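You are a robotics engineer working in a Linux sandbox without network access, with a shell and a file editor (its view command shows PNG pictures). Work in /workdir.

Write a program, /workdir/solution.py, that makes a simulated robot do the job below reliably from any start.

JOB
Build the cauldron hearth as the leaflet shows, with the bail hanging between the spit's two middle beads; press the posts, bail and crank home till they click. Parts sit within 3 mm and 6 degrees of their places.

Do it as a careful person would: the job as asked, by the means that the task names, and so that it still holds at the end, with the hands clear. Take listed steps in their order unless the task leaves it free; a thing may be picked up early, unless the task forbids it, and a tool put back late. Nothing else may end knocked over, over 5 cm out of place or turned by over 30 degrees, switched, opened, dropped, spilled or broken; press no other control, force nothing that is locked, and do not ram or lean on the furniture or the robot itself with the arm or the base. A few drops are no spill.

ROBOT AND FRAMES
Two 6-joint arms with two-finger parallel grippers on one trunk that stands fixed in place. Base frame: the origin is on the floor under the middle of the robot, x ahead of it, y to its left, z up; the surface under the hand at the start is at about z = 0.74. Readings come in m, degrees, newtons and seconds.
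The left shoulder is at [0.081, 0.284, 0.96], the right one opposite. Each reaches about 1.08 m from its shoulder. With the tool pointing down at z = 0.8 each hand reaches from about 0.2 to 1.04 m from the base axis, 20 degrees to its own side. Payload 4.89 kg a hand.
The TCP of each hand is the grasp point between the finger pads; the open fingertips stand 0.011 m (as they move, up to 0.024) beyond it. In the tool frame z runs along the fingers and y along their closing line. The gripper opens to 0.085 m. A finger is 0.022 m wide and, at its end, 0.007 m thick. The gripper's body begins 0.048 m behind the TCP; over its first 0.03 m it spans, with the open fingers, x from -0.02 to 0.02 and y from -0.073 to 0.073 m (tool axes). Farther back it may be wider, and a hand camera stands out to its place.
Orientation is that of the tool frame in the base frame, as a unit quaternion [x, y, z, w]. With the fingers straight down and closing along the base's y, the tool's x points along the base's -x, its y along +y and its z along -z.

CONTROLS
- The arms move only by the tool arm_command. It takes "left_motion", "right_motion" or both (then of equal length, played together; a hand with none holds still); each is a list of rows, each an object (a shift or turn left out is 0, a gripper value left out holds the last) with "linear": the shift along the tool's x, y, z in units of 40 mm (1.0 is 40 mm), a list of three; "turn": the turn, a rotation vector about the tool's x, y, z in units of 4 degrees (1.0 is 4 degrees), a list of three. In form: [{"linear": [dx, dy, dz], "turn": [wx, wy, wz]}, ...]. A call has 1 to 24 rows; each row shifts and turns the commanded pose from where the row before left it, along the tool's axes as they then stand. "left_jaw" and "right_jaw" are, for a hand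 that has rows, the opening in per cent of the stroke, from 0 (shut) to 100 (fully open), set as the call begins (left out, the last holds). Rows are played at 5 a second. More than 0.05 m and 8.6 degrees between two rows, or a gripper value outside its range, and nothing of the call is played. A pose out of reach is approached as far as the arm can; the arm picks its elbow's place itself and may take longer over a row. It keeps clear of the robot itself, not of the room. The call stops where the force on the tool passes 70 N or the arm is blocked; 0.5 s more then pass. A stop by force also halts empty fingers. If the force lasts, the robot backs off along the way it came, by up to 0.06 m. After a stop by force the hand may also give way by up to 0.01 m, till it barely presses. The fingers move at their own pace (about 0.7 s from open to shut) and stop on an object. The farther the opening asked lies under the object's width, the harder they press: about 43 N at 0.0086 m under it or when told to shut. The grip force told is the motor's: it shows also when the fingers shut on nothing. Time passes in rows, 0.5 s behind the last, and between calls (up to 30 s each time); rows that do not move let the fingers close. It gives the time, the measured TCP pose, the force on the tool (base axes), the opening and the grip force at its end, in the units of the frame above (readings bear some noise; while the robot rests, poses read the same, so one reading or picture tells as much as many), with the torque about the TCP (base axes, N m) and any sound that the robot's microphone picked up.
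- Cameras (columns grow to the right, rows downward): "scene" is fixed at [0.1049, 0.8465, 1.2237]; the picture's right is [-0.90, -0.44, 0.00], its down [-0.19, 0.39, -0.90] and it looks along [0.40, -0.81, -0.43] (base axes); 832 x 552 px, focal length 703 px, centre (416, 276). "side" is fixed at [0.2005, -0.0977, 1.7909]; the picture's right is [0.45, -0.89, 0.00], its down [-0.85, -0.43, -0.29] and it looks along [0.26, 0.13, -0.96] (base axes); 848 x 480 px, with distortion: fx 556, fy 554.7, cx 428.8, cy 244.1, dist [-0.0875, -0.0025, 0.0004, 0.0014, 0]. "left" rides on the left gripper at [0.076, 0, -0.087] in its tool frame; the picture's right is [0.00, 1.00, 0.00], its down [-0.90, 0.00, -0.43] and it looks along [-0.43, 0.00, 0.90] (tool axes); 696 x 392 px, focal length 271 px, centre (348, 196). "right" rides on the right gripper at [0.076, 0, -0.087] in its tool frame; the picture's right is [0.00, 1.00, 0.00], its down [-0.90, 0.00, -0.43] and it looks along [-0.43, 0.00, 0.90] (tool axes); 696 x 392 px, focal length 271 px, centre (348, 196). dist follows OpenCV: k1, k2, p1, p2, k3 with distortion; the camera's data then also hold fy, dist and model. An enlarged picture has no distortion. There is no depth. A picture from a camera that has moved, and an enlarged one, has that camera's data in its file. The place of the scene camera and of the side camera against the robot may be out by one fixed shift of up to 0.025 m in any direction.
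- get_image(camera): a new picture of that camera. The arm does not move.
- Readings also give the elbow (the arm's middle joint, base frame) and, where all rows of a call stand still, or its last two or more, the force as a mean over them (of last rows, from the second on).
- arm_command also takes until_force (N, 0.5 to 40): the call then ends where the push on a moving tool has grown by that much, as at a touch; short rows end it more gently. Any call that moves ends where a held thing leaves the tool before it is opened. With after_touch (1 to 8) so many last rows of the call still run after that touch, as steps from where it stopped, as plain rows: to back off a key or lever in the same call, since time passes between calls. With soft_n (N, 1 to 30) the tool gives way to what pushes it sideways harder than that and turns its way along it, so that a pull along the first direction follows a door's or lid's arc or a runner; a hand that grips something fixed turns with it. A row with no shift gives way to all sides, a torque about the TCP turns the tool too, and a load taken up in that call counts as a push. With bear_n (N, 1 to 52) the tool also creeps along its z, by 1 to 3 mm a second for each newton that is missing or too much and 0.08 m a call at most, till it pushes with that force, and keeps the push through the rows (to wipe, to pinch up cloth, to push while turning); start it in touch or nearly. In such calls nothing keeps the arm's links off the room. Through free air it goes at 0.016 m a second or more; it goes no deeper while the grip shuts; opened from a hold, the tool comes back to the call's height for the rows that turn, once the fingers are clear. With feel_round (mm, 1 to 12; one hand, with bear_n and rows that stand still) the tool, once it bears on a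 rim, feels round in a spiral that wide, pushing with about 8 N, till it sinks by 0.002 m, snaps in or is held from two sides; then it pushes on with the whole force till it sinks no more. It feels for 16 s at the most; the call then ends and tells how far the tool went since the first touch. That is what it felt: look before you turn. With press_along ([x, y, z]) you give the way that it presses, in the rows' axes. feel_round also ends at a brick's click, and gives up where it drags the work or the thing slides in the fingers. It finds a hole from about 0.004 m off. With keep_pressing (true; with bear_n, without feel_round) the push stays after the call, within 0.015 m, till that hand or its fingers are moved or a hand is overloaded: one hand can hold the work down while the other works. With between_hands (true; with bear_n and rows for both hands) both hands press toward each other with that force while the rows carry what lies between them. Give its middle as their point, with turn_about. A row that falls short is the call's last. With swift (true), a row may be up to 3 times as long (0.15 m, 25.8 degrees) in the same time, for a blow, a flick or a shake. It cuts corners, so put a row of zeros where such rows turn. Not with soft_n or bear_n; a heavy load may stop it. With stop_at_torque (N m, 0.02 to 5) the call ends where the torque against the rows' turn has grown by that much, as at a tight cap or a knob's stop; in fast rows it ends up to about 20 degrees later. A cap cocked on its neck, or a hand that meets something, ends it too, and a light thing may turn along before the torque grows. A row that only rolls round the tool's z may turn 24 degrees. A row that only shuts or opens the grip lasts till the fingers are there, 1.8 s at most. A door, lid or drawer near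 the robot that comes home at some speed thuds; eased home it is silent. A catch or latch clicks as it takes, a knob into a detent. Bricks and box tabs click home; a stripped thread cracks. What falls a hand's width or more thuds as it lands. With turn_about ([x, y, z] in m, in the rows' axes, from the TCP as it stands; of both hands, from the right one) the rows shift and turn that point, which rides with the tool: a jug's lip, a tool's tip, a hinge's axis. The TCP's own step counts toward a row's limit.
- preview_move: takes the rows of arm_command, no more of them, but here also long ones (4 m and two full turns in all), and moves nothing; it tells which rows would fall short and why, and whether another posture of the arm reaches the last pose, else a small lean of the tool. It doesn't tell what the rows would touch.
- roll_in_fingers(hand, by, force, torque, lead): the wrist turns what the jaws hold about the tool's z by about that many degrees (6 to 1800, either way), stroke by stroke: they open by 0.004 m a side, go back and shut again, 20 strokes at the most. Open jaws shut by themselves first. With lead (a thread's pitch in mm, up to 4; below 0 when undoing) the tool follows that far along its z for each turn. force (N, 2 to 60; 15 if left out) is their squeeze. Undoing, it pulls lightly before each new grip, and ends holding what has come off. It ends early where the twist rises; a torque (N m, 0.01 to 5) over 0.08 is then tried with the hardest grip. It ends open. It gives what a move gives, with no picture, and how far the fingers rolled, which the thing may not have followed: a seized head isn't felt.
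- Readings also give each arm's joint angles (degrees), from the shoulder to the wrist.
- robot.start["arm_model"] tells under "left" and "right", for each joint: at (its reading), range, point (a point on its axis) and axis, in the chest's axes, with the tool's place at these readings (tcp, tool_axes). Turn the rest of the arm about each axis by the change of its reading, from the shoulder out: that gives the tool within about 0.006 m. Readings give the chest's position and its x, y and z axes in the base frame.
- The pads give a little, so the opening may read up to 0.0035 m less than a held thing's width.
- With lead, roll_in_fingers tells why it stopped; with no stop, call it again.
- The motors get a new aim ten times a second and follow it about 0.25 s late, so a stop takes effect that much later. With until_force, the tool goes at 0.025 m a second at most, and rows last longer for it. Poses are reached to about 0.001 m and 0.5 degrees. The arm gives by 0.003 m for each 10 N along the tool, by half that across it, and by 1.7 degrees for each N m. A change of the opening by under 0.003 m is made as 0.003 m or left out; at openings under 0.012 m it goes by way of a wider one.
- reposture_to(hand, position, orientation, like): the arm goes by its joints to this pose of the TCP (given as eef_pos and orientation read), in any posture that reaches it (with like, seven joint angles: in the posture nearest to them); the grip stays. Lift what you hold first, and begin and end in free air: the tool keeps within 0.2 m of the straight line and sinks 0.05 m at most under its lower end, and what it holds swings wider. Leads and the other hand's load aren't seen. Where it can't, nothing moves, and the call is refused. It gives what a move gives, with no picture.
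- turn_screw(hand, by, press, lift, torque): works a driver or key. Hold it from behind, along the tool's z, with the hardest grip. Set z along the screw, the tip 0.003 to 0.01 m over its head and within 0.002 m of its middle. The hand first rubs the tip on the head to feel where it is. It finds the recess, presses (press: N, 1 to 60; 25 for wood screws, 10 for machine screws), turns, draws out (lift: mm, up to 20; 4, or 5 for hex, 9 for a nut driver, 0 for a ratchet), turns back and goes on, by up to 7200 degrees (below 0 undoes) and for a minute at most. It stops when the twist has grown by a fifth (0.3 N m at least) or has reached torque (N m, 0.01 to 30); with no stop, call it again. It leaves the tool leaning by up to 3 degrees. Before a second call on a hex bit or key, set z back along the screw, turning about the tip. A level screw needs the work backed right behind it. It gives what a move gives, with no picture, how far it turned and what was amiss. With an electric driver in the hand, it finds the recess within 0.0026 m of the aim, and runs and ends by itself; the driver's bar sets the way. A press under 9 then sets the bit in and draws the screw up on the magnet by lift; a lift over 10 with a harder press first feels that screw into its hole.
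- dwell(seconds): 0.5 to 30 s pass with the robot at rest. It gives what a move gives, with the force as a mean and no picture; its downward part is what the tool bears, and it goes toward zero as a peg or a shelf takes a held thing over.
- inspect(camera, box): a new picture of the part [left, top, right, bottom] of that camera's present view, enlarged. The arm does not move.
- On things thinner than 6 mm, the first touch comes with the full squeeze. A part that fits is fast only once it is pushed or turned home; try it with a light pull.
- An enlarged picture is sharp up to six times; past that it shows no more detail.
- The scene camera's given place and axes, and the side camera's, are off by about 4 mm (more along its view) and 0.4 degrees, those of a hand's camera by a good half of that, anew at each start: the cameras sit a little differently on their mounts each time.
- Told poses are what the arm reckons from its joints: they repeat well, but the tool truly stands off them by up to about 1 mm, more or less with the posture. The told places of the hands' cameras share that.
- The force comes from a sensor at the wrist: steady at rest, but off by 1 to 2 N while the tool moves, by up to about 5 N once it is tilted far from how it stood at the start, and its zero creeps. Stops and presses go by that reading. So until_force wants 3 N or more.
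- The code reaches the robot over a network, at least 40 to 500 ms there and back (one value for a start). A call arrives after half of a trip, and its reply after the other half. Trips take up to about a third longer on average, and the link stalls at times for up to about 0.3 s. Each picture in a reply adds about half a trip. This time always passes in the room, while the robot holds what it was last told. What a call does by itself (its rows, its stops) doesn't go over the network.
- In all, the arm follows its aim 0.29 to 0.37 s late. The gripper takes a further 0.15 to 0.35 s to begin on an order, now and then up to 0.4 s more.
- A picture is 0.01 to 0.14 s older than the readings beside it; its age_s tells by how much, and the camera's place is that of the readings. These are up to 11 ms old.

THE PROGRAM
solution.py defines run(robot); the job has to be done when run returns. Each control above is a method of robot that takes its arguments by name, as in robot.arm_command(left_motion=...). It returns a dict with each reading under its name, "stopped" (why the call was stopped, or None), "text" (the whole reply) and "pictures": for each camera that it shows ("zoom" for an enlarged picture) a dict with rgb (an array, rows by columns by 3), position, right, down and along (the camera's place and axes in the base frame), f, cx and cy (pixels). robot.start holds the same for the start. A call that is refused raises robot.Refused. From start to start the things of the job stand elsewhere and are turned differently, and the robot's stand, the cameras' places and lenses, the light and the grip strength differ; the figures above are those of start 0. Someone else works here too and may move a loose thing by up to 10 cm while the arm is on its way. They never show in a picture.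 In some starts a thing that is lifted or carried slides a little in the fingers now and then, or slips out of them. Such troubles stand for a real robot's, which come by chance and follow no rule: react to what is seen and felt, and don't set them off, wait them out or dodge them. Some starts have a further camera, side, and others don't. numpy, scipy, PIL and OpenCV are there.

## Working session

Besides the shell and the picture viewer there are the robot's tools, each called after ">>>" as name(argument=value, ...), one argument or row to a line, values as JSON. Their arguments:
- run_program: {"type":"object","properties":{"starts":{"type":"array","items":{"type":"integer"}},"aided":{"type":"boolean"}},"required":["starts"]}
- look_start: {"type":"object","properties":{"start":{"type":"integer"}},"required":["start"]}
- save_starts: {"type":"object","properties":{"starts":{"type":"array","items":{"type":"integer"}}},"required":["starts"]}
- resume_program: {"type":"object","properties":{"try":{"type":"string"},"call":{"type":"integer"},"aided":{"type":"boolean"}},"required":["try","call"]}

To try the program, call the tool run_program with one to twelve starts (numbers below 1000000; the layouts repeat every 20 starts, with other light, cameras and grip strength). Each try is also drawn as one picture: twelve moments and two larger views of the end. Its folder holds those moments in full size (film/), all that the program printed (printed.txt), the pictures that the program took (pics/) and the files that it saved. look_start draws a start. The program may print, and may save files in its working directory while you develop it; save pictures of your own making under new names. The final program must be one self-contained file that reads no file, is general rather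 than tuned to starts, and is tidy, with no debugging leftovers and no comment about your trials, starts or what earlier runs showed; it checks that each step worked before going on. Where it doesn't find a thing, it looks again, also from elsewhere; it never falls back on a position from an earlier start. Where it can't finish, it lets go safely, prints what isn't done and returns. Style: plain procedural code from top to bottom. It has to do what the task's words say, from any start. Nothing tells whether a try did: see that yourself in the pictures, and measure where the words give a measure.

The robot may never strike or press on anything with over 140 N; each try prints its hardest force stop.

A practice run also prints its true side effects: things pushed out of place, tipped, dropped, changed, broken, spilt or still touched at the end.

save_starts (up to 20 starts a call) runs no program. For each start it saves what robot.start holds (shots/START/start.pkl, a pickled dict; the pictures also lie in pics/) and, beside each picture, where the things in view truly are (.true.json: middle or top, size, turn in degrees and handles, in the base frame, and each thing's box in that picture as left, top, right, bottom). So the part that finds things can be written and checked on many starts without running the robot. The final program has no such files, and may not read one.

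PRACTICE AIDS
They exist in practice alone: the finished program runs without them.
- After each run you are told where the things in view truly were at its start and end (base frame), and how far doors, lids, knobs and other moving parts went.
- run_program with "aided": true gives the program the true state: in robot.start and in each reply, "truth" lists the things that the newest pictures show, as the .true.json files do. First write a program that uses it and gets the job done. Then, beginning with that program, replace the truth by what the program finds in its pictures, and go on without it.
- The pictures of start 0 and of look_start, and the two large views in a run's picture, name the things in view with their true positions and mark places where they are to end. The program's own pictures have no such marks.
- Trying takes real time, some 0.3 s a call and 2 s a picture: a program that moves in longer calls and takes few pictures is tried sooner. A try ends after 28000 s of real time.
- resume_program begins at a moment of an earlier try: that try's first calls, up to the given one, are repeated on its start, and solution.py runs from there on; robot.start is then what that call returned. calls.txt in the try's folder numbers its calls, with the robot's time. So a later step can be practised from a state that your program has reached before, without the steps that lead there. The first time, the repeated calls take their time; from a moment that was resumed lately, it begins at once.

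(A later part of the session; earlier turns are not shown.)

```bash
cd /workdir && cat dev/src/45_find.py dev/src/50_arm.py
```

```text
# ---------------------------------------------------------------- finding things

# Against the mat: log(red / green), log(blue / green) and log(brightness), as (middle, spread).
COLOURS = dict(mat=((0, 0, -0.1), (0.025, 0.025, 0.4)), table=((0.23, -0.23, 0), (0.04, 0.05, 0.4)),
               white=((0.07, -0.02, 0.1), (0.025, 0.06, 0.6)), grey=((0.062, 0.015, 0), (0.025, 0.03, 0.45)),
               slate=((0.035, 0.04, -0.5), (0.03, 0.03, 0.3)), black=((0.06, 0.05, -1.5), (0.06, 0.06, 0.6)),
               ember=((0.8, -0.36, -0.4), (0.12, 0.2, 0.5)), orange=((0.66, -0.8, -0.35), (0.09, 0.18, 0.5)),
               straw=((0.24, -0.63, -0.45), (0.08, 0.16, 0.4)), brown=((0.3, -0.22, -1.1), (0.09, 0.1, 0.35)),
               green=((-0.49, -0.9, 0), (0.15, 0.35, 0.5)), red=((0.9, -0.06, -0.8), (0.25, 0.12, 0.45)),
               brass=((0.19, -0.44, -0.3), (0.07, 0.11, 0.6)), wire=((0.04, -0.03, -0.6), (0.15, 0.15, 0.25)),
               steel=((0.07, 0.01, 0.1), (0.032, 0.045, 1.0)))
WORKSPACE = np.array([[0.15, -0.65], [1.05, 0.65]])
ROOM = {}
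THINGS = []


def tint(view):
    level = np.log(cv2.GaussianBlur(view['rgb'].astype(np.float32), (0, 0), 1.0) + 4)
    return np.dstack([level[..., 0] - level[..., 1], level[..., 2] - level[..., 1], level[..., 1]])


def colour_cast(views):
    """The mat's hue as a camera shows it: the one that is common together with the table's."""
    hues = np.concatenate([tint(view)[::4, ::4, :2].reshape(-1, 2) for view in views])
    counts = cv2.GaussianBlur(np.histogram2d(*hues.T, bins=200, range=[(-1, 1)] * 2)[0], (0, 0), 1.5)
    both = counts * np.roll(counts, np.round(np.multiply(COLOURS['table'][0][:2], -100)).astype(int), (0, 1))
    return (np.array(np.unravel_index(both.argmax(), both.shape)) - 99.5) / 100


def likeness(view, colour):
    """How much each pixel has this colour, from 0 to 1, and whether nothing is in front of it."""
    values = tint(view) - np.float32([*view['camera']['cast'], 0])
    values[view['rgb'].min(2) > 235, :2] = COLOURS['steel'][0][:2]
    plain = np.minimum(*[np.linalg.norm(values[..., :2] - COLOURS[c][0][:2], axis=2) for c in ('mat', 'table')]) < 0.04
    if colour == 'wire':
        values[..., 2] -= cv2.morphologyEx(values[..., 2], cv2.MORPH_CLOSE, np.ones((int(view['f'] / 40),) * 2))
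    else:
        values[..., 2] -= np.median(values[..., 2][plain] if plain.any() else values[..., 2])
    middle, spread = np.float32(COLOURS[colour])
    clear = np.pad(np.ones(np.subtract(plain.shape, 2), np.float32), 1)
    for form, T in view['screens']:
        pixels, depth = project(view, apply(T, form['points']))
        for face in form['faces'][(depth[form['faces']] > 0.01).all(1)]:
            cv2.fillConvexPoly(clear, np.round(pixels[face]).astype(np.int32), 0)
    return np.dstack([np.exp(-0.5 * (((values - middle) / spread) ** 2).sum(2)) * clear, clear])


def ground(points):
    """The height of the table, the mat or the base under each point."""
    height = np.full(np.shape(points)[:-1], ROOM['table'])
    for name in ('mat', 'base'):
        if name in ROOM:
            local, half = apply(inv(ROOM[name]['pose']), points), KINDS[name]['form']['points'].max(0)
            height[(abs(local[..., :2]) < half[:2]).all(-1)] = ROOM[name]['pose'][2, 3]
    return height


def resting(entry, up, lift):
    """The pose of a kind that lies with this direction up, over the origin of a floor."""
    T = inv(frame([0, 0, 0], up, X if abs(unit(up)[0]) < 0.9 else Z))
    return shift(*-apply(T, entry['centre'])[:2], lift * MM - apply(T, entry['cloud'])[:, 2].min()) @ T


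def housed(entry, T):
    """Whether a thing that rests at T stands in its holder."""
    return bool(entry['holder']) and angle(entry['rests'][0][0], T[2, :3]) < 25


def laid(entry, T):
    """T as a thing would lie there: on its nearest side, and tipped if it reaches over an edge."""
    ups = [(unit(up), lift) for up, lift in entry['rests']]
    if entry['symmetry'] == 0:
        ups = [(turn(Z, heading(T[2, :3]))[:3, :3] @ up, lift) for up, lift in ups]
    elif entry['symmetry'] == 2:
        ups += [(up * [-1, -1, 1], lift) for up, lift in ups]
    up, lift = min(ups, key=lambda rest: angle(rest[0], T[2, :3]))
    centre = apply(T, entry['centre'])

    def set_down(pose, tip):
        pose = shift(centre) @ tip @ shift(-apply(pose, entry['centre'])) @ pose
        points = apply(pose, entry['cloud'])
        return shift(0, 0, lift * MM + (ground(points) - points[:, 2]).max()) @ pose

    def height(pose):
        return apply(pose, entry['centre'])[2]

    now = T[:3, :3] @ up
    T = set_down(T, turn(np.cross(now, Z), angle(now, Z)))
    tips = [turn(bearing(heading(ROOM['mat']['pose'][:3, 0]) + a), 3) for a in range(0, 360, 45)]
    for _ in range(0 if housed(entry, T) else 13):
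        tipped = min((set_down(T, tip) for tip in tips), key=height)
        if height(tipped) > height(T) - 0.03 * MM:
            break
        T = tipped
    return T


def plan_grid(low, high, cell):
    return np.stack(np.meshgrid(*[np.arange(a, b, cell) for a, b in zip(low, high)], [0.0], indexing='ij'), -1)[:, :, 0]


def agreement(views, images, points):
    """From 0 to 1, how well all the views that see each point show the images' colour there."""
    seen = np.array([sample(image, project(view, points)[0]) for view, image in zip(views, images)])
    logs = np.log(seen[..., 0] + 0.1) * seen[..., 1]
    return np.exp((logs.sum(0) + 0.1 * np.log(0.1)) / (seen[..., 1].sum(0) + 0.1)) - 0.1


def patch(views, colour, z):
    """The points of the largest patch of this colour at this height."""
    grid = plan_grid(*WORKSPACE, 3 * MM) + z * Z
    lit = (agreement(views, [likeness(view, colour) for view in views], grid) > 0.3).astype(np.uint8)
    lit = cv2.morphologyEx(cv2.morphologyEx(lit, cv2.MORPH_CLOSE, np.ones((3, 3))), cv2.MORPH_OPEN, np.ones((5, 5)))
    labels = cv2.connectedComponents(lit)[1]
    return grid[labels == np.bincount(labels[labels > 0], minlength=1).argmax()]


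def squared_up(points):
    """The pose in the middle of the tightest rectangle round level points, its x axis away from the robot."""
    middle, _, degrees = cv2.minAreaRect(np.float32(points[:, :2]))
    return shift(*middle, points[0, 2]) @ turn(Z, (degrees + 45) % 90 - 45)


def colour_peaks(name, rests, views, low, high, count):
    """The likeliest poses of this kind between two corners, by where its colour shows in the pictures."""
    entry, cell = KINDS[name], 2.5 * MM
    grid = plan_grid(np.subtract(low, entry['radius']), np.add(high, entry['radius']), cell)
    grid[..., 2] = ground(grid)
    images = [likeness(view, entry['colour']) for view in views]
    layers = {}

    def values(points, cells):
        steps = np.round(points / [cell, cell, 2 * cell]).astype(int)
        for k in set(steps[:, 2]) - set(layers):
            layers[k] = np.pad(agreement(views, images, grid + 2 * cell * k * Z), 60)
        return np.array([layers[k][cells[0] + i + 60, cells[1] + j + 60] for i, j, k in steps])

    support = sum(agreement(views, [likeness(view, colour) for view in views], grid) for colour in ('mat', 'table', 'slate'))
    support = cv2.morphologyEx(np.uint8(support > 0.3), cv2.MORPH_CLOSE, np.ones((29, 29)))
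    peaks = []
    for up, lift in rests:
        rest = resting(entry, up, lift)
        core, points = apply(rest, entry['core']), apply(rest, entry['cloud'])
        span = np.linalg.norm(points[:, :2], axis=1).max()
        ways = np.array([bearing(a) for a in range(0, 360, 15)])
        halo = points[(points @ ways.T).argmax(0)] + 3 * cell * ways
        halo[:, 2] = np.median(core[:, 2])
        lit = values(core[::6] * Z, np.indices(support.shape)).max(0) > 0.15
        cells = np.nonzero(cv2.dilate(np.uint8(lit), np.ones((int(min(span, 0.02) * 2 / cell) | 1,) * 2)) & support)
        full = 360 if angle(up, Z) % 180 > 1 else 360 / entry['symmetry'] if entry['symmetry'] else 1
        turns = [turn(Z, a) for a in np.arange(0, full, min(20, np.degrees(1.5 * cell / span)))]
        scores = np.array([values(apply(T, core), cells).mean(0) - np.sort(values(apply(T, halo), cells), 0)[-4:].mean(0)
                           for T in turns])
        best, places = scores.max(0), grid[cells]
        for _ in range(count if len(best) else 0):
            k = best.argmax()
            if best[k] > 0.11:
                peaks.append((best[k], shift(places[k]) @ turns[scores[:, k].argmax()] @ rest))
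            best[np.linalg.norm(places - places[k], axis=1) < 0.02] = 0
    return sorted(peaks, key=lambda peak: -peak[0])


def middle_of(thing):
    return apply(thing['pose'], KINDS[thing['name']]['middle'])


def cloud_of(thing):
    return apply(thing['pose'], KINDS[thing['name']]['cloud'])


def form_of(thing):
    """A thing's shape, with its holder if it stands in one."""
    entry = KINDS[thing['name']]
    return entry['holder']['whole'] if not thing.get('on') and housed(entry, thing['pose']) else entry['form']


def joined(things):
    """One shape for several things, in the frame of the first."""
    forms = [form_of(thing) for thing in things]
    pieces = [placed((form['points'], form['faces']), inv(things[0]['pose']) @ t['pose']) for form, t in zip(forms, things)]
    return dict(shape(pieces, crease=40), lines=forms[0]['lines']) if len(things) > 1 else forms[0]


def solids_of(things):
    return [(form_of(thing), thing['pose']) for thing in things]


def examine(name, T, views):
    """Fits a thing that rests near T to the pictures that show it best, and gives its score and its pose."""
    entry = KINDS[name]
    middle = apply(T, entry['middle'])
    views = [view for view in views if in_picture(view, project(view, middle)[0], 10)]
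    views = sorted(views, key=lambda view: project(view, middle)[1] / view['f'])[:4]
    for reach, tilt, rise in ((10, 2, 1), (4, 4, 2), (1.5, 1, 1)):
        T = laid(entry, T)
        if reach < 2 and np.ptp(ground(apply(T, entry['cloud']))) == 0:
            tilt, rise = 0.2, 0.05
        item = body(form_of(dict(name=name, pose=T)), T, [4, 4, rise], [tilt, tilt, 20], shift(apply(T, entry['middle'])))
        fit(views, [item], reach * MM)
        T = item['pose']
    return item['score'] - (0 if angle(entry['rests'][0][0], T[2, :3]) < 40 or entry['symmetry'] == 1 else 0.12), T


def find(name, count, views, low, high, known, toppled=True):
    """The poses of up to count things of this kind between two corners, other than the known things."""
    entry = KINDS[name]
    rests = entry['rests'] if toppled or entry['symmetry'] == 1 else entry['rests'][:1]
    taken = cKDTree(np.concatenate([cloud_of(thing) for thing in known if thing['name'] != 'base'] + [[-Z]]))

    def vacant(T):
        return np.median(taken.query(apply(T, entry['core']))[0]) > 4 * MM

    peaks = [(score, T) for score, T in colour_peaks(name, rests, views, low, high, 9) if vacant(T)]
    trials = [(min(1, score / 0.2),) + examine(name, T, views) for score, T in peaks]
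    poses = []
    for colour, edges, T in sorted(trials, key=lambda trial: -trial[0] * trial[1]):
        apart = all(length(apply(T, entry['centre']) - apply(U, entry['centre'])) > 0.018 for U in poses)
        if colour * edges > 0.4 and apart and vacant(T) and len(poses) < count:
            poses.append(T)
    return poses


def other_ways(entry, T):
    """Poses in which a thing at the place of T might be lying."""
    for up, lift in entry['rests']:
        full = 360 if angle(up, Z) % 180 > 1 else 360 / entry['symmetry'] if entry['symmetry'] else 1
        for degrees in np.arange(0, full, 30):
            yield shift(apply(T, entry['centre'])) @ turn(Z, degrees) @ resting(entry, up, lift)


# ---------------------------------------------------------------- the arms and the cameras

DOWN = frame([0, 0, 0], -Z, -X)
MOUNT = frame([0.0758, 0, -0.0874], [-0.43, 0, 0.9028], Y)
STROKE = 0.085
JOINTS = [0, 1, 3, 4, 5, 6]
STATE = {}
HANDS = {}
CAMERAS = {}


class Trouble(Exception):
    """A step went wrong; the text says how."""


def connect(robot):
    STATE['robot'] = robot
    chest = np.array(robot.start['chest position'])
    for name, side in (('left', 1), ('right', -1)):
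        model = robot.start['arm_model'][name]
        axes = np.array(model['tool_axes'])
        HANDS[name] = dict(name=name, side=side, zero=np.array(model['at'])[JOINTS], load=None,
                           limits=np.array(model['range'])[JOINTS], pivots=np.array(model['point'])[JOINTS] + chest,
                           axes=unit(np.array(model['axis'])[JOINTS]),
                           zero_pose=frame(model['tcp'] + chest, axes[2], axes[0]))
    for name in ('left', 'right', 'scene'):
        CAMERAS[name] = dict(correction=np.eye(4))
        CAMERAS[name]['first'] = as_view(robot.start['pictures'][name], CAMERAS[name])
    take_readings(robot.start)
    for hand in HANDS.values():
        hand.update(aim=hand['pose'], readings=0)


def other(hand):
    return HANDS['left' if hand['name'] == 'right' else 'right']


def take_readings(reply):
    for name, hand in HANDS.items():
        hand['pose'] = shift(reply[name + '_eef_pos'])
        hand['pose'][:3, :3] = Rotation.from_quat(reply[name + '_orientation']).as_matrix()
        hand['joints'] = np.array(reply[name + '_joint angles'])[JOINTS]
        hand['force'] = np.array(reply.get(name + '_mean force') or reply[name + '_wrist_force'])
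        hand['width'] = reply[name + '_gripper_width']
    STATE['clicked'] = STATE.get('clicked') or any(word in reply['text'] for word in ('snap\n', 'click')) or reply['text'].endswith('snap')


def forward(hand, joints):
    """The tool's pose at these joint angles, with a point on each joint's axis and those axes."""
    T, pivots, axes = np.eye(4), [], []
    turns = Rotation.from_rotvec(hand['axes'] * np.radians(joints - hand['zero'])[:, None]).as_matrix()
    for R, pivot, axis in zip(turns, hand['pivots'], hand['axes']):
        pivots.append(apply(T, pivot))
        axes.append(T[:3, :3] @ axis)
        link = shift(pivot - R @ pivot)
        link[:3, :3] = R
        T = T @ link
    return T @ hand['zero_pose'], np.array(pivots), np.array(axes)


def joints_for(hand, T, near=(0, 15, 110, 125, 90, 0), spare=6):
    """The joint angles that reach T with the elbow up, or None unless they have so many degrees to spare."""
    joints = np.array(near, float)
    weights = np.array([1, 1, 1, 0.25, 0.25, 0.25])
    for _ in range(30):
        now, pivots, axes = forward(hand, joints)
        error = twist_between(now, T)
        if length(error * weights) < 0.5 * MM:
            break
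        spin = axes[5] @ error[3:]
        if abs(spin) > 0.3:
            joints[5] += np.degrees(spin)
            continue
        J = (np.c_[np.cross(axes, now[:3, 3] - pivots), axes] * weights).T
        step = np.degrees(np.linalg.solve(J.T @ J + 1e-5 * np.eye(6), J.T @ (error * weights)))
        joints += step * min(1, 20 / abs(step).max())
    else:
        return None
    joints[5] = (joints[5] + 180) % 360 - 180
    low = np.maximum(hand['limits'][:, 0], [-125, -65, 14, -66, 12, -180]) + spare
    high = np.minimum(hand['limits'][:, 1], [125, 95, 180, 265, 168, 180]) - spare
    return joints if (joints > low).all() and (joints < high).all() else None


def between(A, B, step=0.04, degrees=8.0):
    """Evenly spaced poses from A (left out) to B."""
    twist = twist_between(A, B)
    count = int(np.ceil(max(length(twist[:3]) / step, np.degrees(length(twist[3:])) / degrees, 0.5)))
    return [nudged(A, twist * (k + 1) / count) for k in range(count)]


def play(hand, poses, opening=None, **options):
    """Sends the tool on through the poses, till a call is stopped. Gives why it was, or None."""
    if opening is not None:
        options[hand['name'] + '_jaw'] = float(np.clip(100 * opening / STROKE, 0, 100))
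    steps = [twist_between(np.eye(4), inv(A) @ B) for A, B in zip([hand['aim']] + poses, poses)]
    rows = [dict(linear=(s[:3] / 0.04).tolist(), turn=(np.degrees(s[3:]) / 4).tolist()) for s in steps]
    for k in range(0, len(rows), 24):
        reply = STATE['robot'].arm_command(**{hand['name'] + '_motion': rows[k:k + 24]}, **options)
        take_readings(reply)
        if reply['stopped'] or 'bear_n' in options:
            hand.update(aim=hand['pose'], readings=0)
            return reply['stopped']
    if length(twist_between(hand['aim'], poses[-1])) > 0.05:
        hand['readings'] = 0
    hand['aim'] = poses[-1]
    return None


def line(hand, T, step=0.015):
    return between(hand['aim'], T, step)


def set_jaw(hand, opening):
    play(hand, [hand['aim']], opening)


def sweep(hand, poses, opening=None):
    """A move through free air. The joints move in small steps, so the aim is taken as the mean of the readings."""
    stopped = play(hand, poses + poses[-1:] * 2, opening)
    if stopped:
        raise Trouble(f'the {hand["name"]} hand was stopped: {stopped}')
    hand['readings'] += 1
    error = twist_between(hand['aim'], hand['pose'])
    hand['aim'] = nudged(hand['aim'], error / (hand['readings'] if length(error[:3]) < MM else 1))


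def settle(hand, T):
    """Brings the tool to T, which is near, and corrects what the arm falls short by."""
    for _ in range(3):
        error = twist_between(hand['aim'], T)
        if length(error[:3]) < 0.15 * MM and length(error[3:]) < 0.003:
            return
        sweep(hand, line(hand, T))
    if length(twist_between(hand['pose'], T)[:3]) > 3 * MM:
        raise Trouble(f'the {hand["name"]} hand does not get to its place')


def touch(hand, T, newtons=5, step=1.5 * MM):
    """Moves straight to T, gently. True if it met something on the way."""
    return bool(play(hand, line(hand, T, step), until_force=newtons))


def bear(hand, way, newtons, **options):
    play(hand, [hand['aim']] * 6, bear_n=newtons, press_along=(way @ hand['aim'][:3, :3]).tolist(), **options)


def fingertip(width):
    """How far the fingertips stand beyond the TCP at this opening."""
    return np.sqrt(0.0571 ** 2 - (width / 2 - 0.0055) ** 2) - 0.0326


def fingers(width):
    """The shape of the two fingers in the tool's frame."""
    tip, inner = fingertip(width) / MM, width / 2 / MM
    corner = [(6.5 + 4.5 * np.cos(a), tip - 4.5 + 4.5 * np.sin(a)) for a in np.radians(np.arange(0, 91, 22.5))]
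    pad = plate(mirrored([(11, tip - 37.2)] + corner), inner, inner + 6.6)
    back = block((-9.3, 9.3), (tip - 46, tip - 6.7), (inner + 6.6, inner + 13))
    return shape([placed(piece, turn(Z, a) @ ON_EDGE) for piece in (pad, back) for a in (0, 180)])


def lens(name):
    """What a camera takes in as it stands now, without taking a picture."""
    camera = CAMERAS[name]
    told = HANDS[name]['pose'] @ MOUNT if name in HANDS else camera['first']['told']
    return dict(camera['first'], pose=told @ camera['correction'])


def enlarged(name, box):
    view = as_view(STATE['robot'].inspect(camera=name, box=[int(round(v)) for v in box])['pictures']['zoom'], CAMERAS[name])
    view['screens'] = [(fingers(hand['width']), hand['pose']) for hand in HANDS.values()]
    return view


def look(name, points, margin=8 * MM):
    """A picture from this camera, enlarged round the points."""
    camera = lens(name)
    size = np.array(camera['rgb'].shape[1::-1])
    pixels, depth = project(camera, np.reshape(points, (-1, 3)))
    low, high = np.clip(pixels.min(0), 0, size), np.clip(pixels.max(0), 0, size)
    half = size * np.clip(((high - low) / 2 + margin * camera['f'] / depth.mean()) / size, 1 / 12, 0.5).max()
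    middle = np.clip((low + high) / 2, half, size - half)
    return enlarged(name, [*(middle - half), *(middle + half)])
```

```bash
cd /workdir && cat dev/src/60_plan.py dev/src/70_survey.py
```

```text
# ---------------------------------------------------------------- planning moves and grips

HIGH = 1.12


def hand_boxes(width, spread):
    """Boxes (low and high corner, tool frame) round the half of the hand at y > 0, as it opens from width by spread."""
    tip, inner, outer = fingertip(width) / MM, width / 2 / MM, (width + spread) / 2 / MM
    return MM * np.array([[(-11, inner, tip - 38), (11, outer + 6.6, tip)],
                          [(-9.3, inner, tip - 46), (9.3, outer + 13.5, tip - 6.7)],
                          [(-20, inner, tip - 62), (20, outer + 36, tip - 33)],
                          [(-25, inner, -92), (25, 80, tip - 47)],
                          [(-25, 0, -100), (25, 50, -48)],
                          [(-46, 0, -200), (46, 46, -76)],
                          [(-62, 0, -130), (108, 24, -75)],
                          [(-70, 0, -310), (70, 70, -175)]])


def obstacles(without=()):
    """Points on all that stands above the ground, apart from these things."""
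    things = [thing for thing in THINGS + [ROOM['leaflet'], ROOM['base']] if not any(thing is t for t in without)]
    points = np.concatenate([cloud_of(thing) for thing in things] + ROOM['holders'])
    return cKDTree(points[points[:, 2] > ground(points) + 1.5 * MM])


def clearance(T, boxes, around, load=None):
    """How far the hand at T, with its load (points in the tool's frame), is from the obstacles and from the ground."""
    local = apply(inv(T), around.data)
    local[:, 1] = abs(local[:, 1])
    local = local[((local > boxes.min((0, 1)) - 0.03) & (local < boxes.max((0, 1)) + 0.03)).all(1)][:, None]
    gap = np.linalg.norm(np.maximum(np.maximum(boxes[:, 0] - local, local - boxes[:, 1]), 0), axis=2).min(initial=0.03)
    shares = np.indices((3, 3, 2)).reshape(3, -1).T[:, None] / [2, 2, 1]
    points = (boxes[:, 0] + shares * (boxes[:, 1] - boxes[:, 0])).reshape(-1, 3)
    points = apply(T, np.r_[points, points * [1, -1, 1]])
    if load is not None:
        gap = min(gap, around.query(apply(T, load), distance_upper_bound=0.03)[0].min())
        points = np.r_[points, apply(T, load)]
    return gap, (points[:, 2] - ground(points)).min()


def carried(hand):
    """What the hand holds, with all that hangs on it."""
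    return family(hand['load']) if hand['load'] else []


def family(thing):
    return [thing] + [t for part in THINGS if part['on'] is thing for t in family(part)]


def move_thing(thing, T):
    change = T @ inv(thing['pose'])
    for member in family(thing):
        member['pose'] = change @ member['pose']


def raised(T, z):
    return shift(0, 0, z - T[2, 3]) @ T


def route(hand, T, opening, step=0.045):
    """Poses from where the tool is to T, by the lowest way that is free. None if there is none."""
    start, end, here = hand['joints'], joints_for(hand, T, spare=2), hand['pose']
    if end is None:
        return None
    misfit = twist_between(forward(hand, start)[0], here)
    shares = np.linspace(0, 1, int(max(abs(end - start).max() / 6, length((T - here)[:3, 3]) / 0.025)) + 2)
    arc = [nudged(forward(hand, start + (end - start) * s)[0], misfit * (1 - s)) for s in shares[:-1]] + [T]
    aside = unit(np.cross((T - here)[:3, 3], Z))
    boxes = hand_boxes(min(hand['width'], opening), abs(hand['width'] - opening))
    around, load = obstacles(carried(hand)), None
    if hand['load']:
        move_thing(hand['load'], here @ hand['grip'])
        load = apply(inv(here), np.concatenate([cloud_of(thing)[::3] for thing in carried(hand)]))
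    least = min([MM] + [0.5 * min(clearance(P, boxes, around, load)) for P in (here, T)])

    def free(P):
        need = min([0.013] + [least + 0.3 * length((P - corner)[:2, 3]) for corner in (here, T)])
        return min(clearance(P, boxes, around, load)) >= need

    for level in np.arange(min(here[2, 3], T[2, 3]), HIGH + 0.08, 0.02):
        for bulge in (0, 0.06, -0.06, 0.12, -0.12) if hand['load'] and length((T - here)[:2, 3]) > 0.05 else (0,):
            corners = [shift(aside * bulge * np.sin(np.pi * s)) @ raised(P, max(P[2, 3], level)) for s, P in zip(shares, arc)]
            legs = [(A, B) for A, B in zip([here] + corners, corners + [T]) if length(twist_between(A, B)) > 1e-5]
            if all(free(P) for A, B in legs[::-1] for P in between(A, B, 0.015)) and reachable(hand, corners):
                return [P for A, B in legs for P in between(A, B, step, 180 * step)] or [T]
    return None


def reachable(hand, poses):
    joints = hand['joints']
    for T in poses:
        joints = joints_for(hand, T, joints, 0)
        if joints is None:
            return False
    return True


def travel(hand, T, opening=None):
    step = (0.045, 0.03, 0.012)[min(2, len(carried(hand)))]
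    poses = route(hand, T, hand['width'] if opening is None else opening, step)
    if poses is None:
        raise Trouble(f'the {hand["name"]} hand has no free way')
    sweep(hand, poses, opening)
    if length(twist_between(hand['pose'], T)) > 0.005:
        settle(hand, T)


def parking(hand):
    return shift(0.62, 0.56 * hand['side'], HIGH) @ DOWN


def park(hand):
    if length(twist_between(hand['pose'], parking(hand))) > 0.02:
        travel(hand, parking(hand))


def hold(point, width, depth, spins=(0,), lean=0, ways=None, cost=0.0):
    """Grips round a point (mm) of a part: the fingers close along its y turned by a spin, and reach depth beyond it.

    ways: (lean about the closing line, depth, the pads' offset sideways, cost) for each grip.
    """
    ways = ways or [(lean + a, depth * share, offset, (a / 40) ** 2 + 4 * (1 - share) ** 2 + abs(offset) / 12)
                    for a in range(-48, 49, 12) for share in (1, 0.6, 0.25) for offset in (0, 6, -6)]
    return [dict(tool=at(*point) @ turn(Z, spin) @ turn(Y, a) @ DOWN @ at(offset, 0, deep - fingertip(width * MM) / MM),
                 width=width * MM, cost=cost + extra) for spin in spins for a, deep, offset, extra in ways]


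def across_crank(side, skew):
    """Grips on the hub and the handle of a crank that lies on this side, its arm sloping down by skew degrees."""
    point = np.array([20.8, 0, 12]) - 12.1 * bearing(side * skew)
    return sum((hold(point, 30.6, 2.2, (side * (90 + skew) + spin,), lean, cost=abs(skew - 10) / 12)
                for spin, lean in ((0, 90), (180, -90))), [])


GRIPS = {
    'light': hold((0, 0, 10), 35.6, 4),
    'stone': hold((0, 0, 7.5), 21.6, 5),
    'pumpkin': hold((0, 0, 9.5), 27.2, 5.5),
    'broom': hold((0, 0, 62), 4.8, 12) + hold((0, 0, 62), 4.8, 3, cost=1),
    'headstone': hold((0, 0, 26), 6, 12) + hold((0, 0, 22), 28, 3, (90,), cost=2),
    'post': hold((0, 0, 124), 6, 12) + hold((0, 0, 100), 14.5, 3, (90,), cost=2),
    'cauldron': hold((0, 0, 26), 57.9, 7),
    'plug': hold((0, 0, 40.5), 14, 3.5),
    'bail': hold((0, 0, 56), 2.8, 10),
    'spit': hold((0, 0, 93), 3.3, 7, lean=-90),
    'big gear': hold((0, 0, 3), 10.8, 0, ways=[(34, 0, 11, 0)]),
    'little gear': hold((0, 0, 3), 10.4, 0, ways=[(34, 0, 11, 0)]),
    'crank': [grip for side in (1, -1) for skew in (10, 22, -2) for grip in across_crank(side, skew)],
}


def alike(name, step=15):
    """The turns about its z that leave a thing as it was."""
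    symmetry = KINDS[name]['symmetry']
    return [turn(Z, a) for a in np.arange(0, 360, 360 / symmetry if symmetry else step)]


def way_out(T):
    """The direction nearest to up in which the open fingers slide off what they held."""
    return unit(Z - T[2, 1] * T[:3, 1])


def tilt_cost(T):
    tilt = angle(T[:3, 2], -Z)
    return (tilt / 35) ** 2 if tilt < 62 else np.inf


def best_of(hand, options, boxes, around):
    """The cost and the number of the best of these options, each a pose of the tool and the way to get clear of it."""
    best = (np.inf, None)
    for k, (T, away) in enumerate(options):
        if tilt_cost(T) >= best[0]:
            continue
        gap, height = clearance(T, boxes, around)
        cost = tilt_cost(T) + 2 * max(0, 1 - gap / 0.008)
        joints = joints_for(hand, T) if min(gap, height) > 0.6 * MM and cost < best[0] else None
        if joints is not None:
            cost += 0.3 * (joints[5] / 120) ** 2 + abs(joints[5] - hand['joints'][5]) / 400
            if cost < best[0] and joints_for(hand, shift(away) @ T, joints) is not None and all(
                    min(clearance(shift(away * share) @ T, boxes, around)) > 0.6 * MM for share in (0.25, 0.5, 1)):
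                best = (cost, k)
    return best


def loosened(width):
    return max(width + 6 * MM, 14 * MM)


def best_goal(hand, goals, grip, width, around):
    """The cost and the number of the goal at which a thing with this pose in the tool is best let go."""
    options = [(T @ inv(grip), 0.03 * T[:3, 2]) for T in goals]
    return best_of(hand, options, hand_boxes(width, loosened(width) - width), around)


def plan_grip(thing, goals, hands):
    """The best hand and grip to take a thing and put it at one of the goals, or None."""
    around, best, plans = obstacles(family(thing)), dict(cost=np.inf), []
    for grip in GRIPS[thing['name']]:
        poses = [thing['pose'] @ spin @ grip['tool'] for spin in alike(thing['name'])]
        for hand in hands:
            cost = grip['cost'] + max(0, -8 * hand['side'] * (middle_of(thing) - middle_of(ROOM['base']))[1])
            least = cost + min(map(tilt_cost, poses)) + min(tilt_cost(T @ grip['tool']) for T in goals)
            plans.append(dict(grip, cost=cost, least=least, hand=hand, poses=poses))
    for plan in sorted(plans, key=lambda plan: plan['least']):
        if plan['least'] + 1.2 >= best['cost']:
            break
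        hand, width = plan['hand'], plan['width']
        options = [(T, 0.045 * way_out(T)) for T in plan['poses']]
        cost, k = best_of(hand, options, hand_boxes(width, loosened(width + 4 * MM) - width), around)
        cost += plan['cost']
        if cost < best['cost']:
            cost += best_goal(hand, goals, inv(plan['tool']), width, around)[0]
        if cost < best['cost']:
            best = dict(plan, cost=cost, pose=plan['poses'][k])
    return best if 'hand' in best else None


# ---------------------------------------------------------------- looking round

KIT = {'light': 1, 'pumpkin': 2, 'plug': 1, 'cauldron': 1, 'spit': 1, 'broom': 1, 'post': 2, 'bail': 1, 'big gear': 1,
       'crank': 1, 'headstone': 1, 'little gear': 1, 'stone': 5}


def scan(hand, stations):
    """Pictures of the table from high above these points."""
    views, (rows, columns) = [], CAMERAS[hand['name']]['first']['rgb'].shape[:2]
    sweep(hand, between(hand['pose'], raised(hand['pose'], HIGH)))
    for x, y in stations:
        sweep(hand, between(hand['pose'], shift(x, y, HIGH) @ DOWN))
        views.append(enlarged(hand['name'], [0.19 * columns, 0, 0.81 * columns, 0.62 * rows]))
        views[-1]['screens'] += solids_of([ROOM['leaflet']] if 'leaflet' in ROOM else [])
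    return views


def scan_side(hand, offset=0.0):
    stations = [(0.68, 0.36), (0.51, 0.36), (0.34, 0.36), (0.34, 0.12), (0.51, 0.12), (0.68, 0.12)]
    return scan(hand, [(x + offset, (y + offset) * hand['side']) for x, y in stations])


def correct(views):
    """Takes over what a fit found for the camera of these views."""
    views[0]['camera']['correction'] = inv(views[0]['told']) @ views[0]['pose']


def finger_view(hand):
    """A picture of the open fingers, which tell where the hand's camera truly sits."""
    view = look(hand['name'], apply(hand['pose'], [[0, 0.05, 0], [0, -0.05, 0], [0, 0, -0.02]]))
    view['screens'] = []
    item = body(fingers(hand['width']), hand['pose'], 0.05, 0.02, only_in=view)
    fit([view], [item], 6 * MM, [([view], 3, 0.05)])
    correct([view])
    return view, item


def furnish(views):
    """Finds the mat, the base and the leaflet, roughly."""
    patches = [patch(views, colour, ROOM['table'] + z * MM) for colour, z in (('mat', 6), ('slate', 22), ('white', 10))]
    if min(map(len, patches)) < 1000:
        return False
    mat = squared_up(patches[0])
    mat = mat @ shift(apply(inv(mat), patches[0])[:, 0].min() + KINDS['mat']['form']['points'][:, 0].max(), 0, 0)
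    paper = apply(inv(mat), patches[2])
    leaflet = mat @ shift(np.percentile(paper[:, 0], 0.5), (paper[:, 1].min() + paper[:, 1].max()) / 2, 0)
    for name, T in (('leaflet', leaflet), ('mat', mat), ('base', squared_up(patches[1]))):
        item = body(KINDS[name]['form'], T, [10, 10, 2], [0.05, 0.05, 3])
        fit(views, [item], 12 * MM)
        ROOM[name] = dict(name=name, pose=item['pose'])
    return item['score'] > 0.4


def calibrate(hand, views, finger):
    """Corrects the hand's camera from its pictures of the fingers and of the base, two of them taken sideways."""
    base = ROOM['base']
    for spin in (75, -75):
        T = raised(base['pose'], 0.99) @ turn(Z, spin) @ at(-20, 0) @ DOWN
        if route(hand, T, hand['width']):
            travel(hand, T)
            views = views + [look(hand['name'], cloud_of(base))]
    item = body(KINDS['base']['form'], base['pose'], 4, [0.05, 0.05, 2])
    views = views + [finger[0]]
    fit(views, [item, finger[1]], 3 * MM, [(views, 2, 0.3)])
    correct(views)
    return item['pose']


def calibrate_scene():
    """Corrects the scene camera from its picture of the base and of what stands round it."""
    base = ROOM['base']
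    near = [thing for thing in THINGS if length(middle_of(thing) - middle_of(base)) < 0.2]
    view = look('scene', np.concatenate([cloud_of(thing) for thing in [base] + near]), 0.03)
    trials = []
    for i, j in np.ndindex(5, 5):
        trial, item = dict(view, pose=view['pose'] @ at(12 * i - 24, 12 * j - 24)), body(KINDS['base']['form'], base['pose'], 0.02, 0.01)
        fit([trial], [item], 10 * MM, [([trial], 12, 0.2)])
        trials.append((item['score'], trial))
    view = max(trials, key=lambda trial: trial[0])[1]
    items = [body(KINDS['base']['form'], base['pose'], 0.02, 0.01)] + [body(form_of(t), t['pose'], 0.7, 0.5) for t in near]
    fit([view], items, 4 * MM, [([view], 10, 0.4)])
    correct([view])
    return items[0]['score']


def add_things(views, toppled=False):
    """Notes the parts of the kit that these pictures show and that were still missing."""
    for name, count in KIT.items():
        count -= sum(thing['name'] == name for thing in THINGS)
        for T in find(name, count, views, *WORKSPACE, THINGS, toppled) if count else []:
            THINGS.append(dict(name=name, pose=T, on=None))
            if housed(KINDS[name], T):
                ROOM['holders'].append(apply(T, KINDS[name]['holder']['cloud']))


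def survey():
    ROOM.update(table=0.74, holders=[])
    hands = list(HANDS.values())
    finger = [finger_view(hand) for hand in hands]
    for hand in hands:
        sweep(hand, between(hand['pose'], raised(hand['pose'], HIGH)) + between(raised(hand['pose'], HIGH), parking(hand)))
    views = [[], []]
    for offset in (0, 0.04, 0.08):
        for hand, own in zip(hands, views):
            own += scan_side(hand, offset)
            sweep(hand, between(hand['pose'], parking(hand)))
            CAMERAS[hand['name']]['cast'] = colour_cast(own)
        if offset == 0 or not THINGS:
            if not furnish(sum(views, [])):
                continue
            poses = []
            for hand, own, view in zip(hands, views, finger):
                poses.append(calibrate(hand, own, view))
                park(hand)
            ROOM['base']['pose'] = nudged(poses[0], twist_between(*poses) / 2)
            level = ROOM['base']['pose'][2, 3] - 0.016
            ROOM['mat']['pose'], ROOM['table'] = raised(ROOM['mat']['pose'], level), level - 0.006
        for view in sum(views, []):
            view['screens'] = solids_of([ROOM['leaflet']])
        add_things(sum(views, []), offset > 0)
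        if len(THINGS) == sum(KIT.values()):
            return calibrate_scene()
    raise Trouble('the kit is not all to be seen')
```

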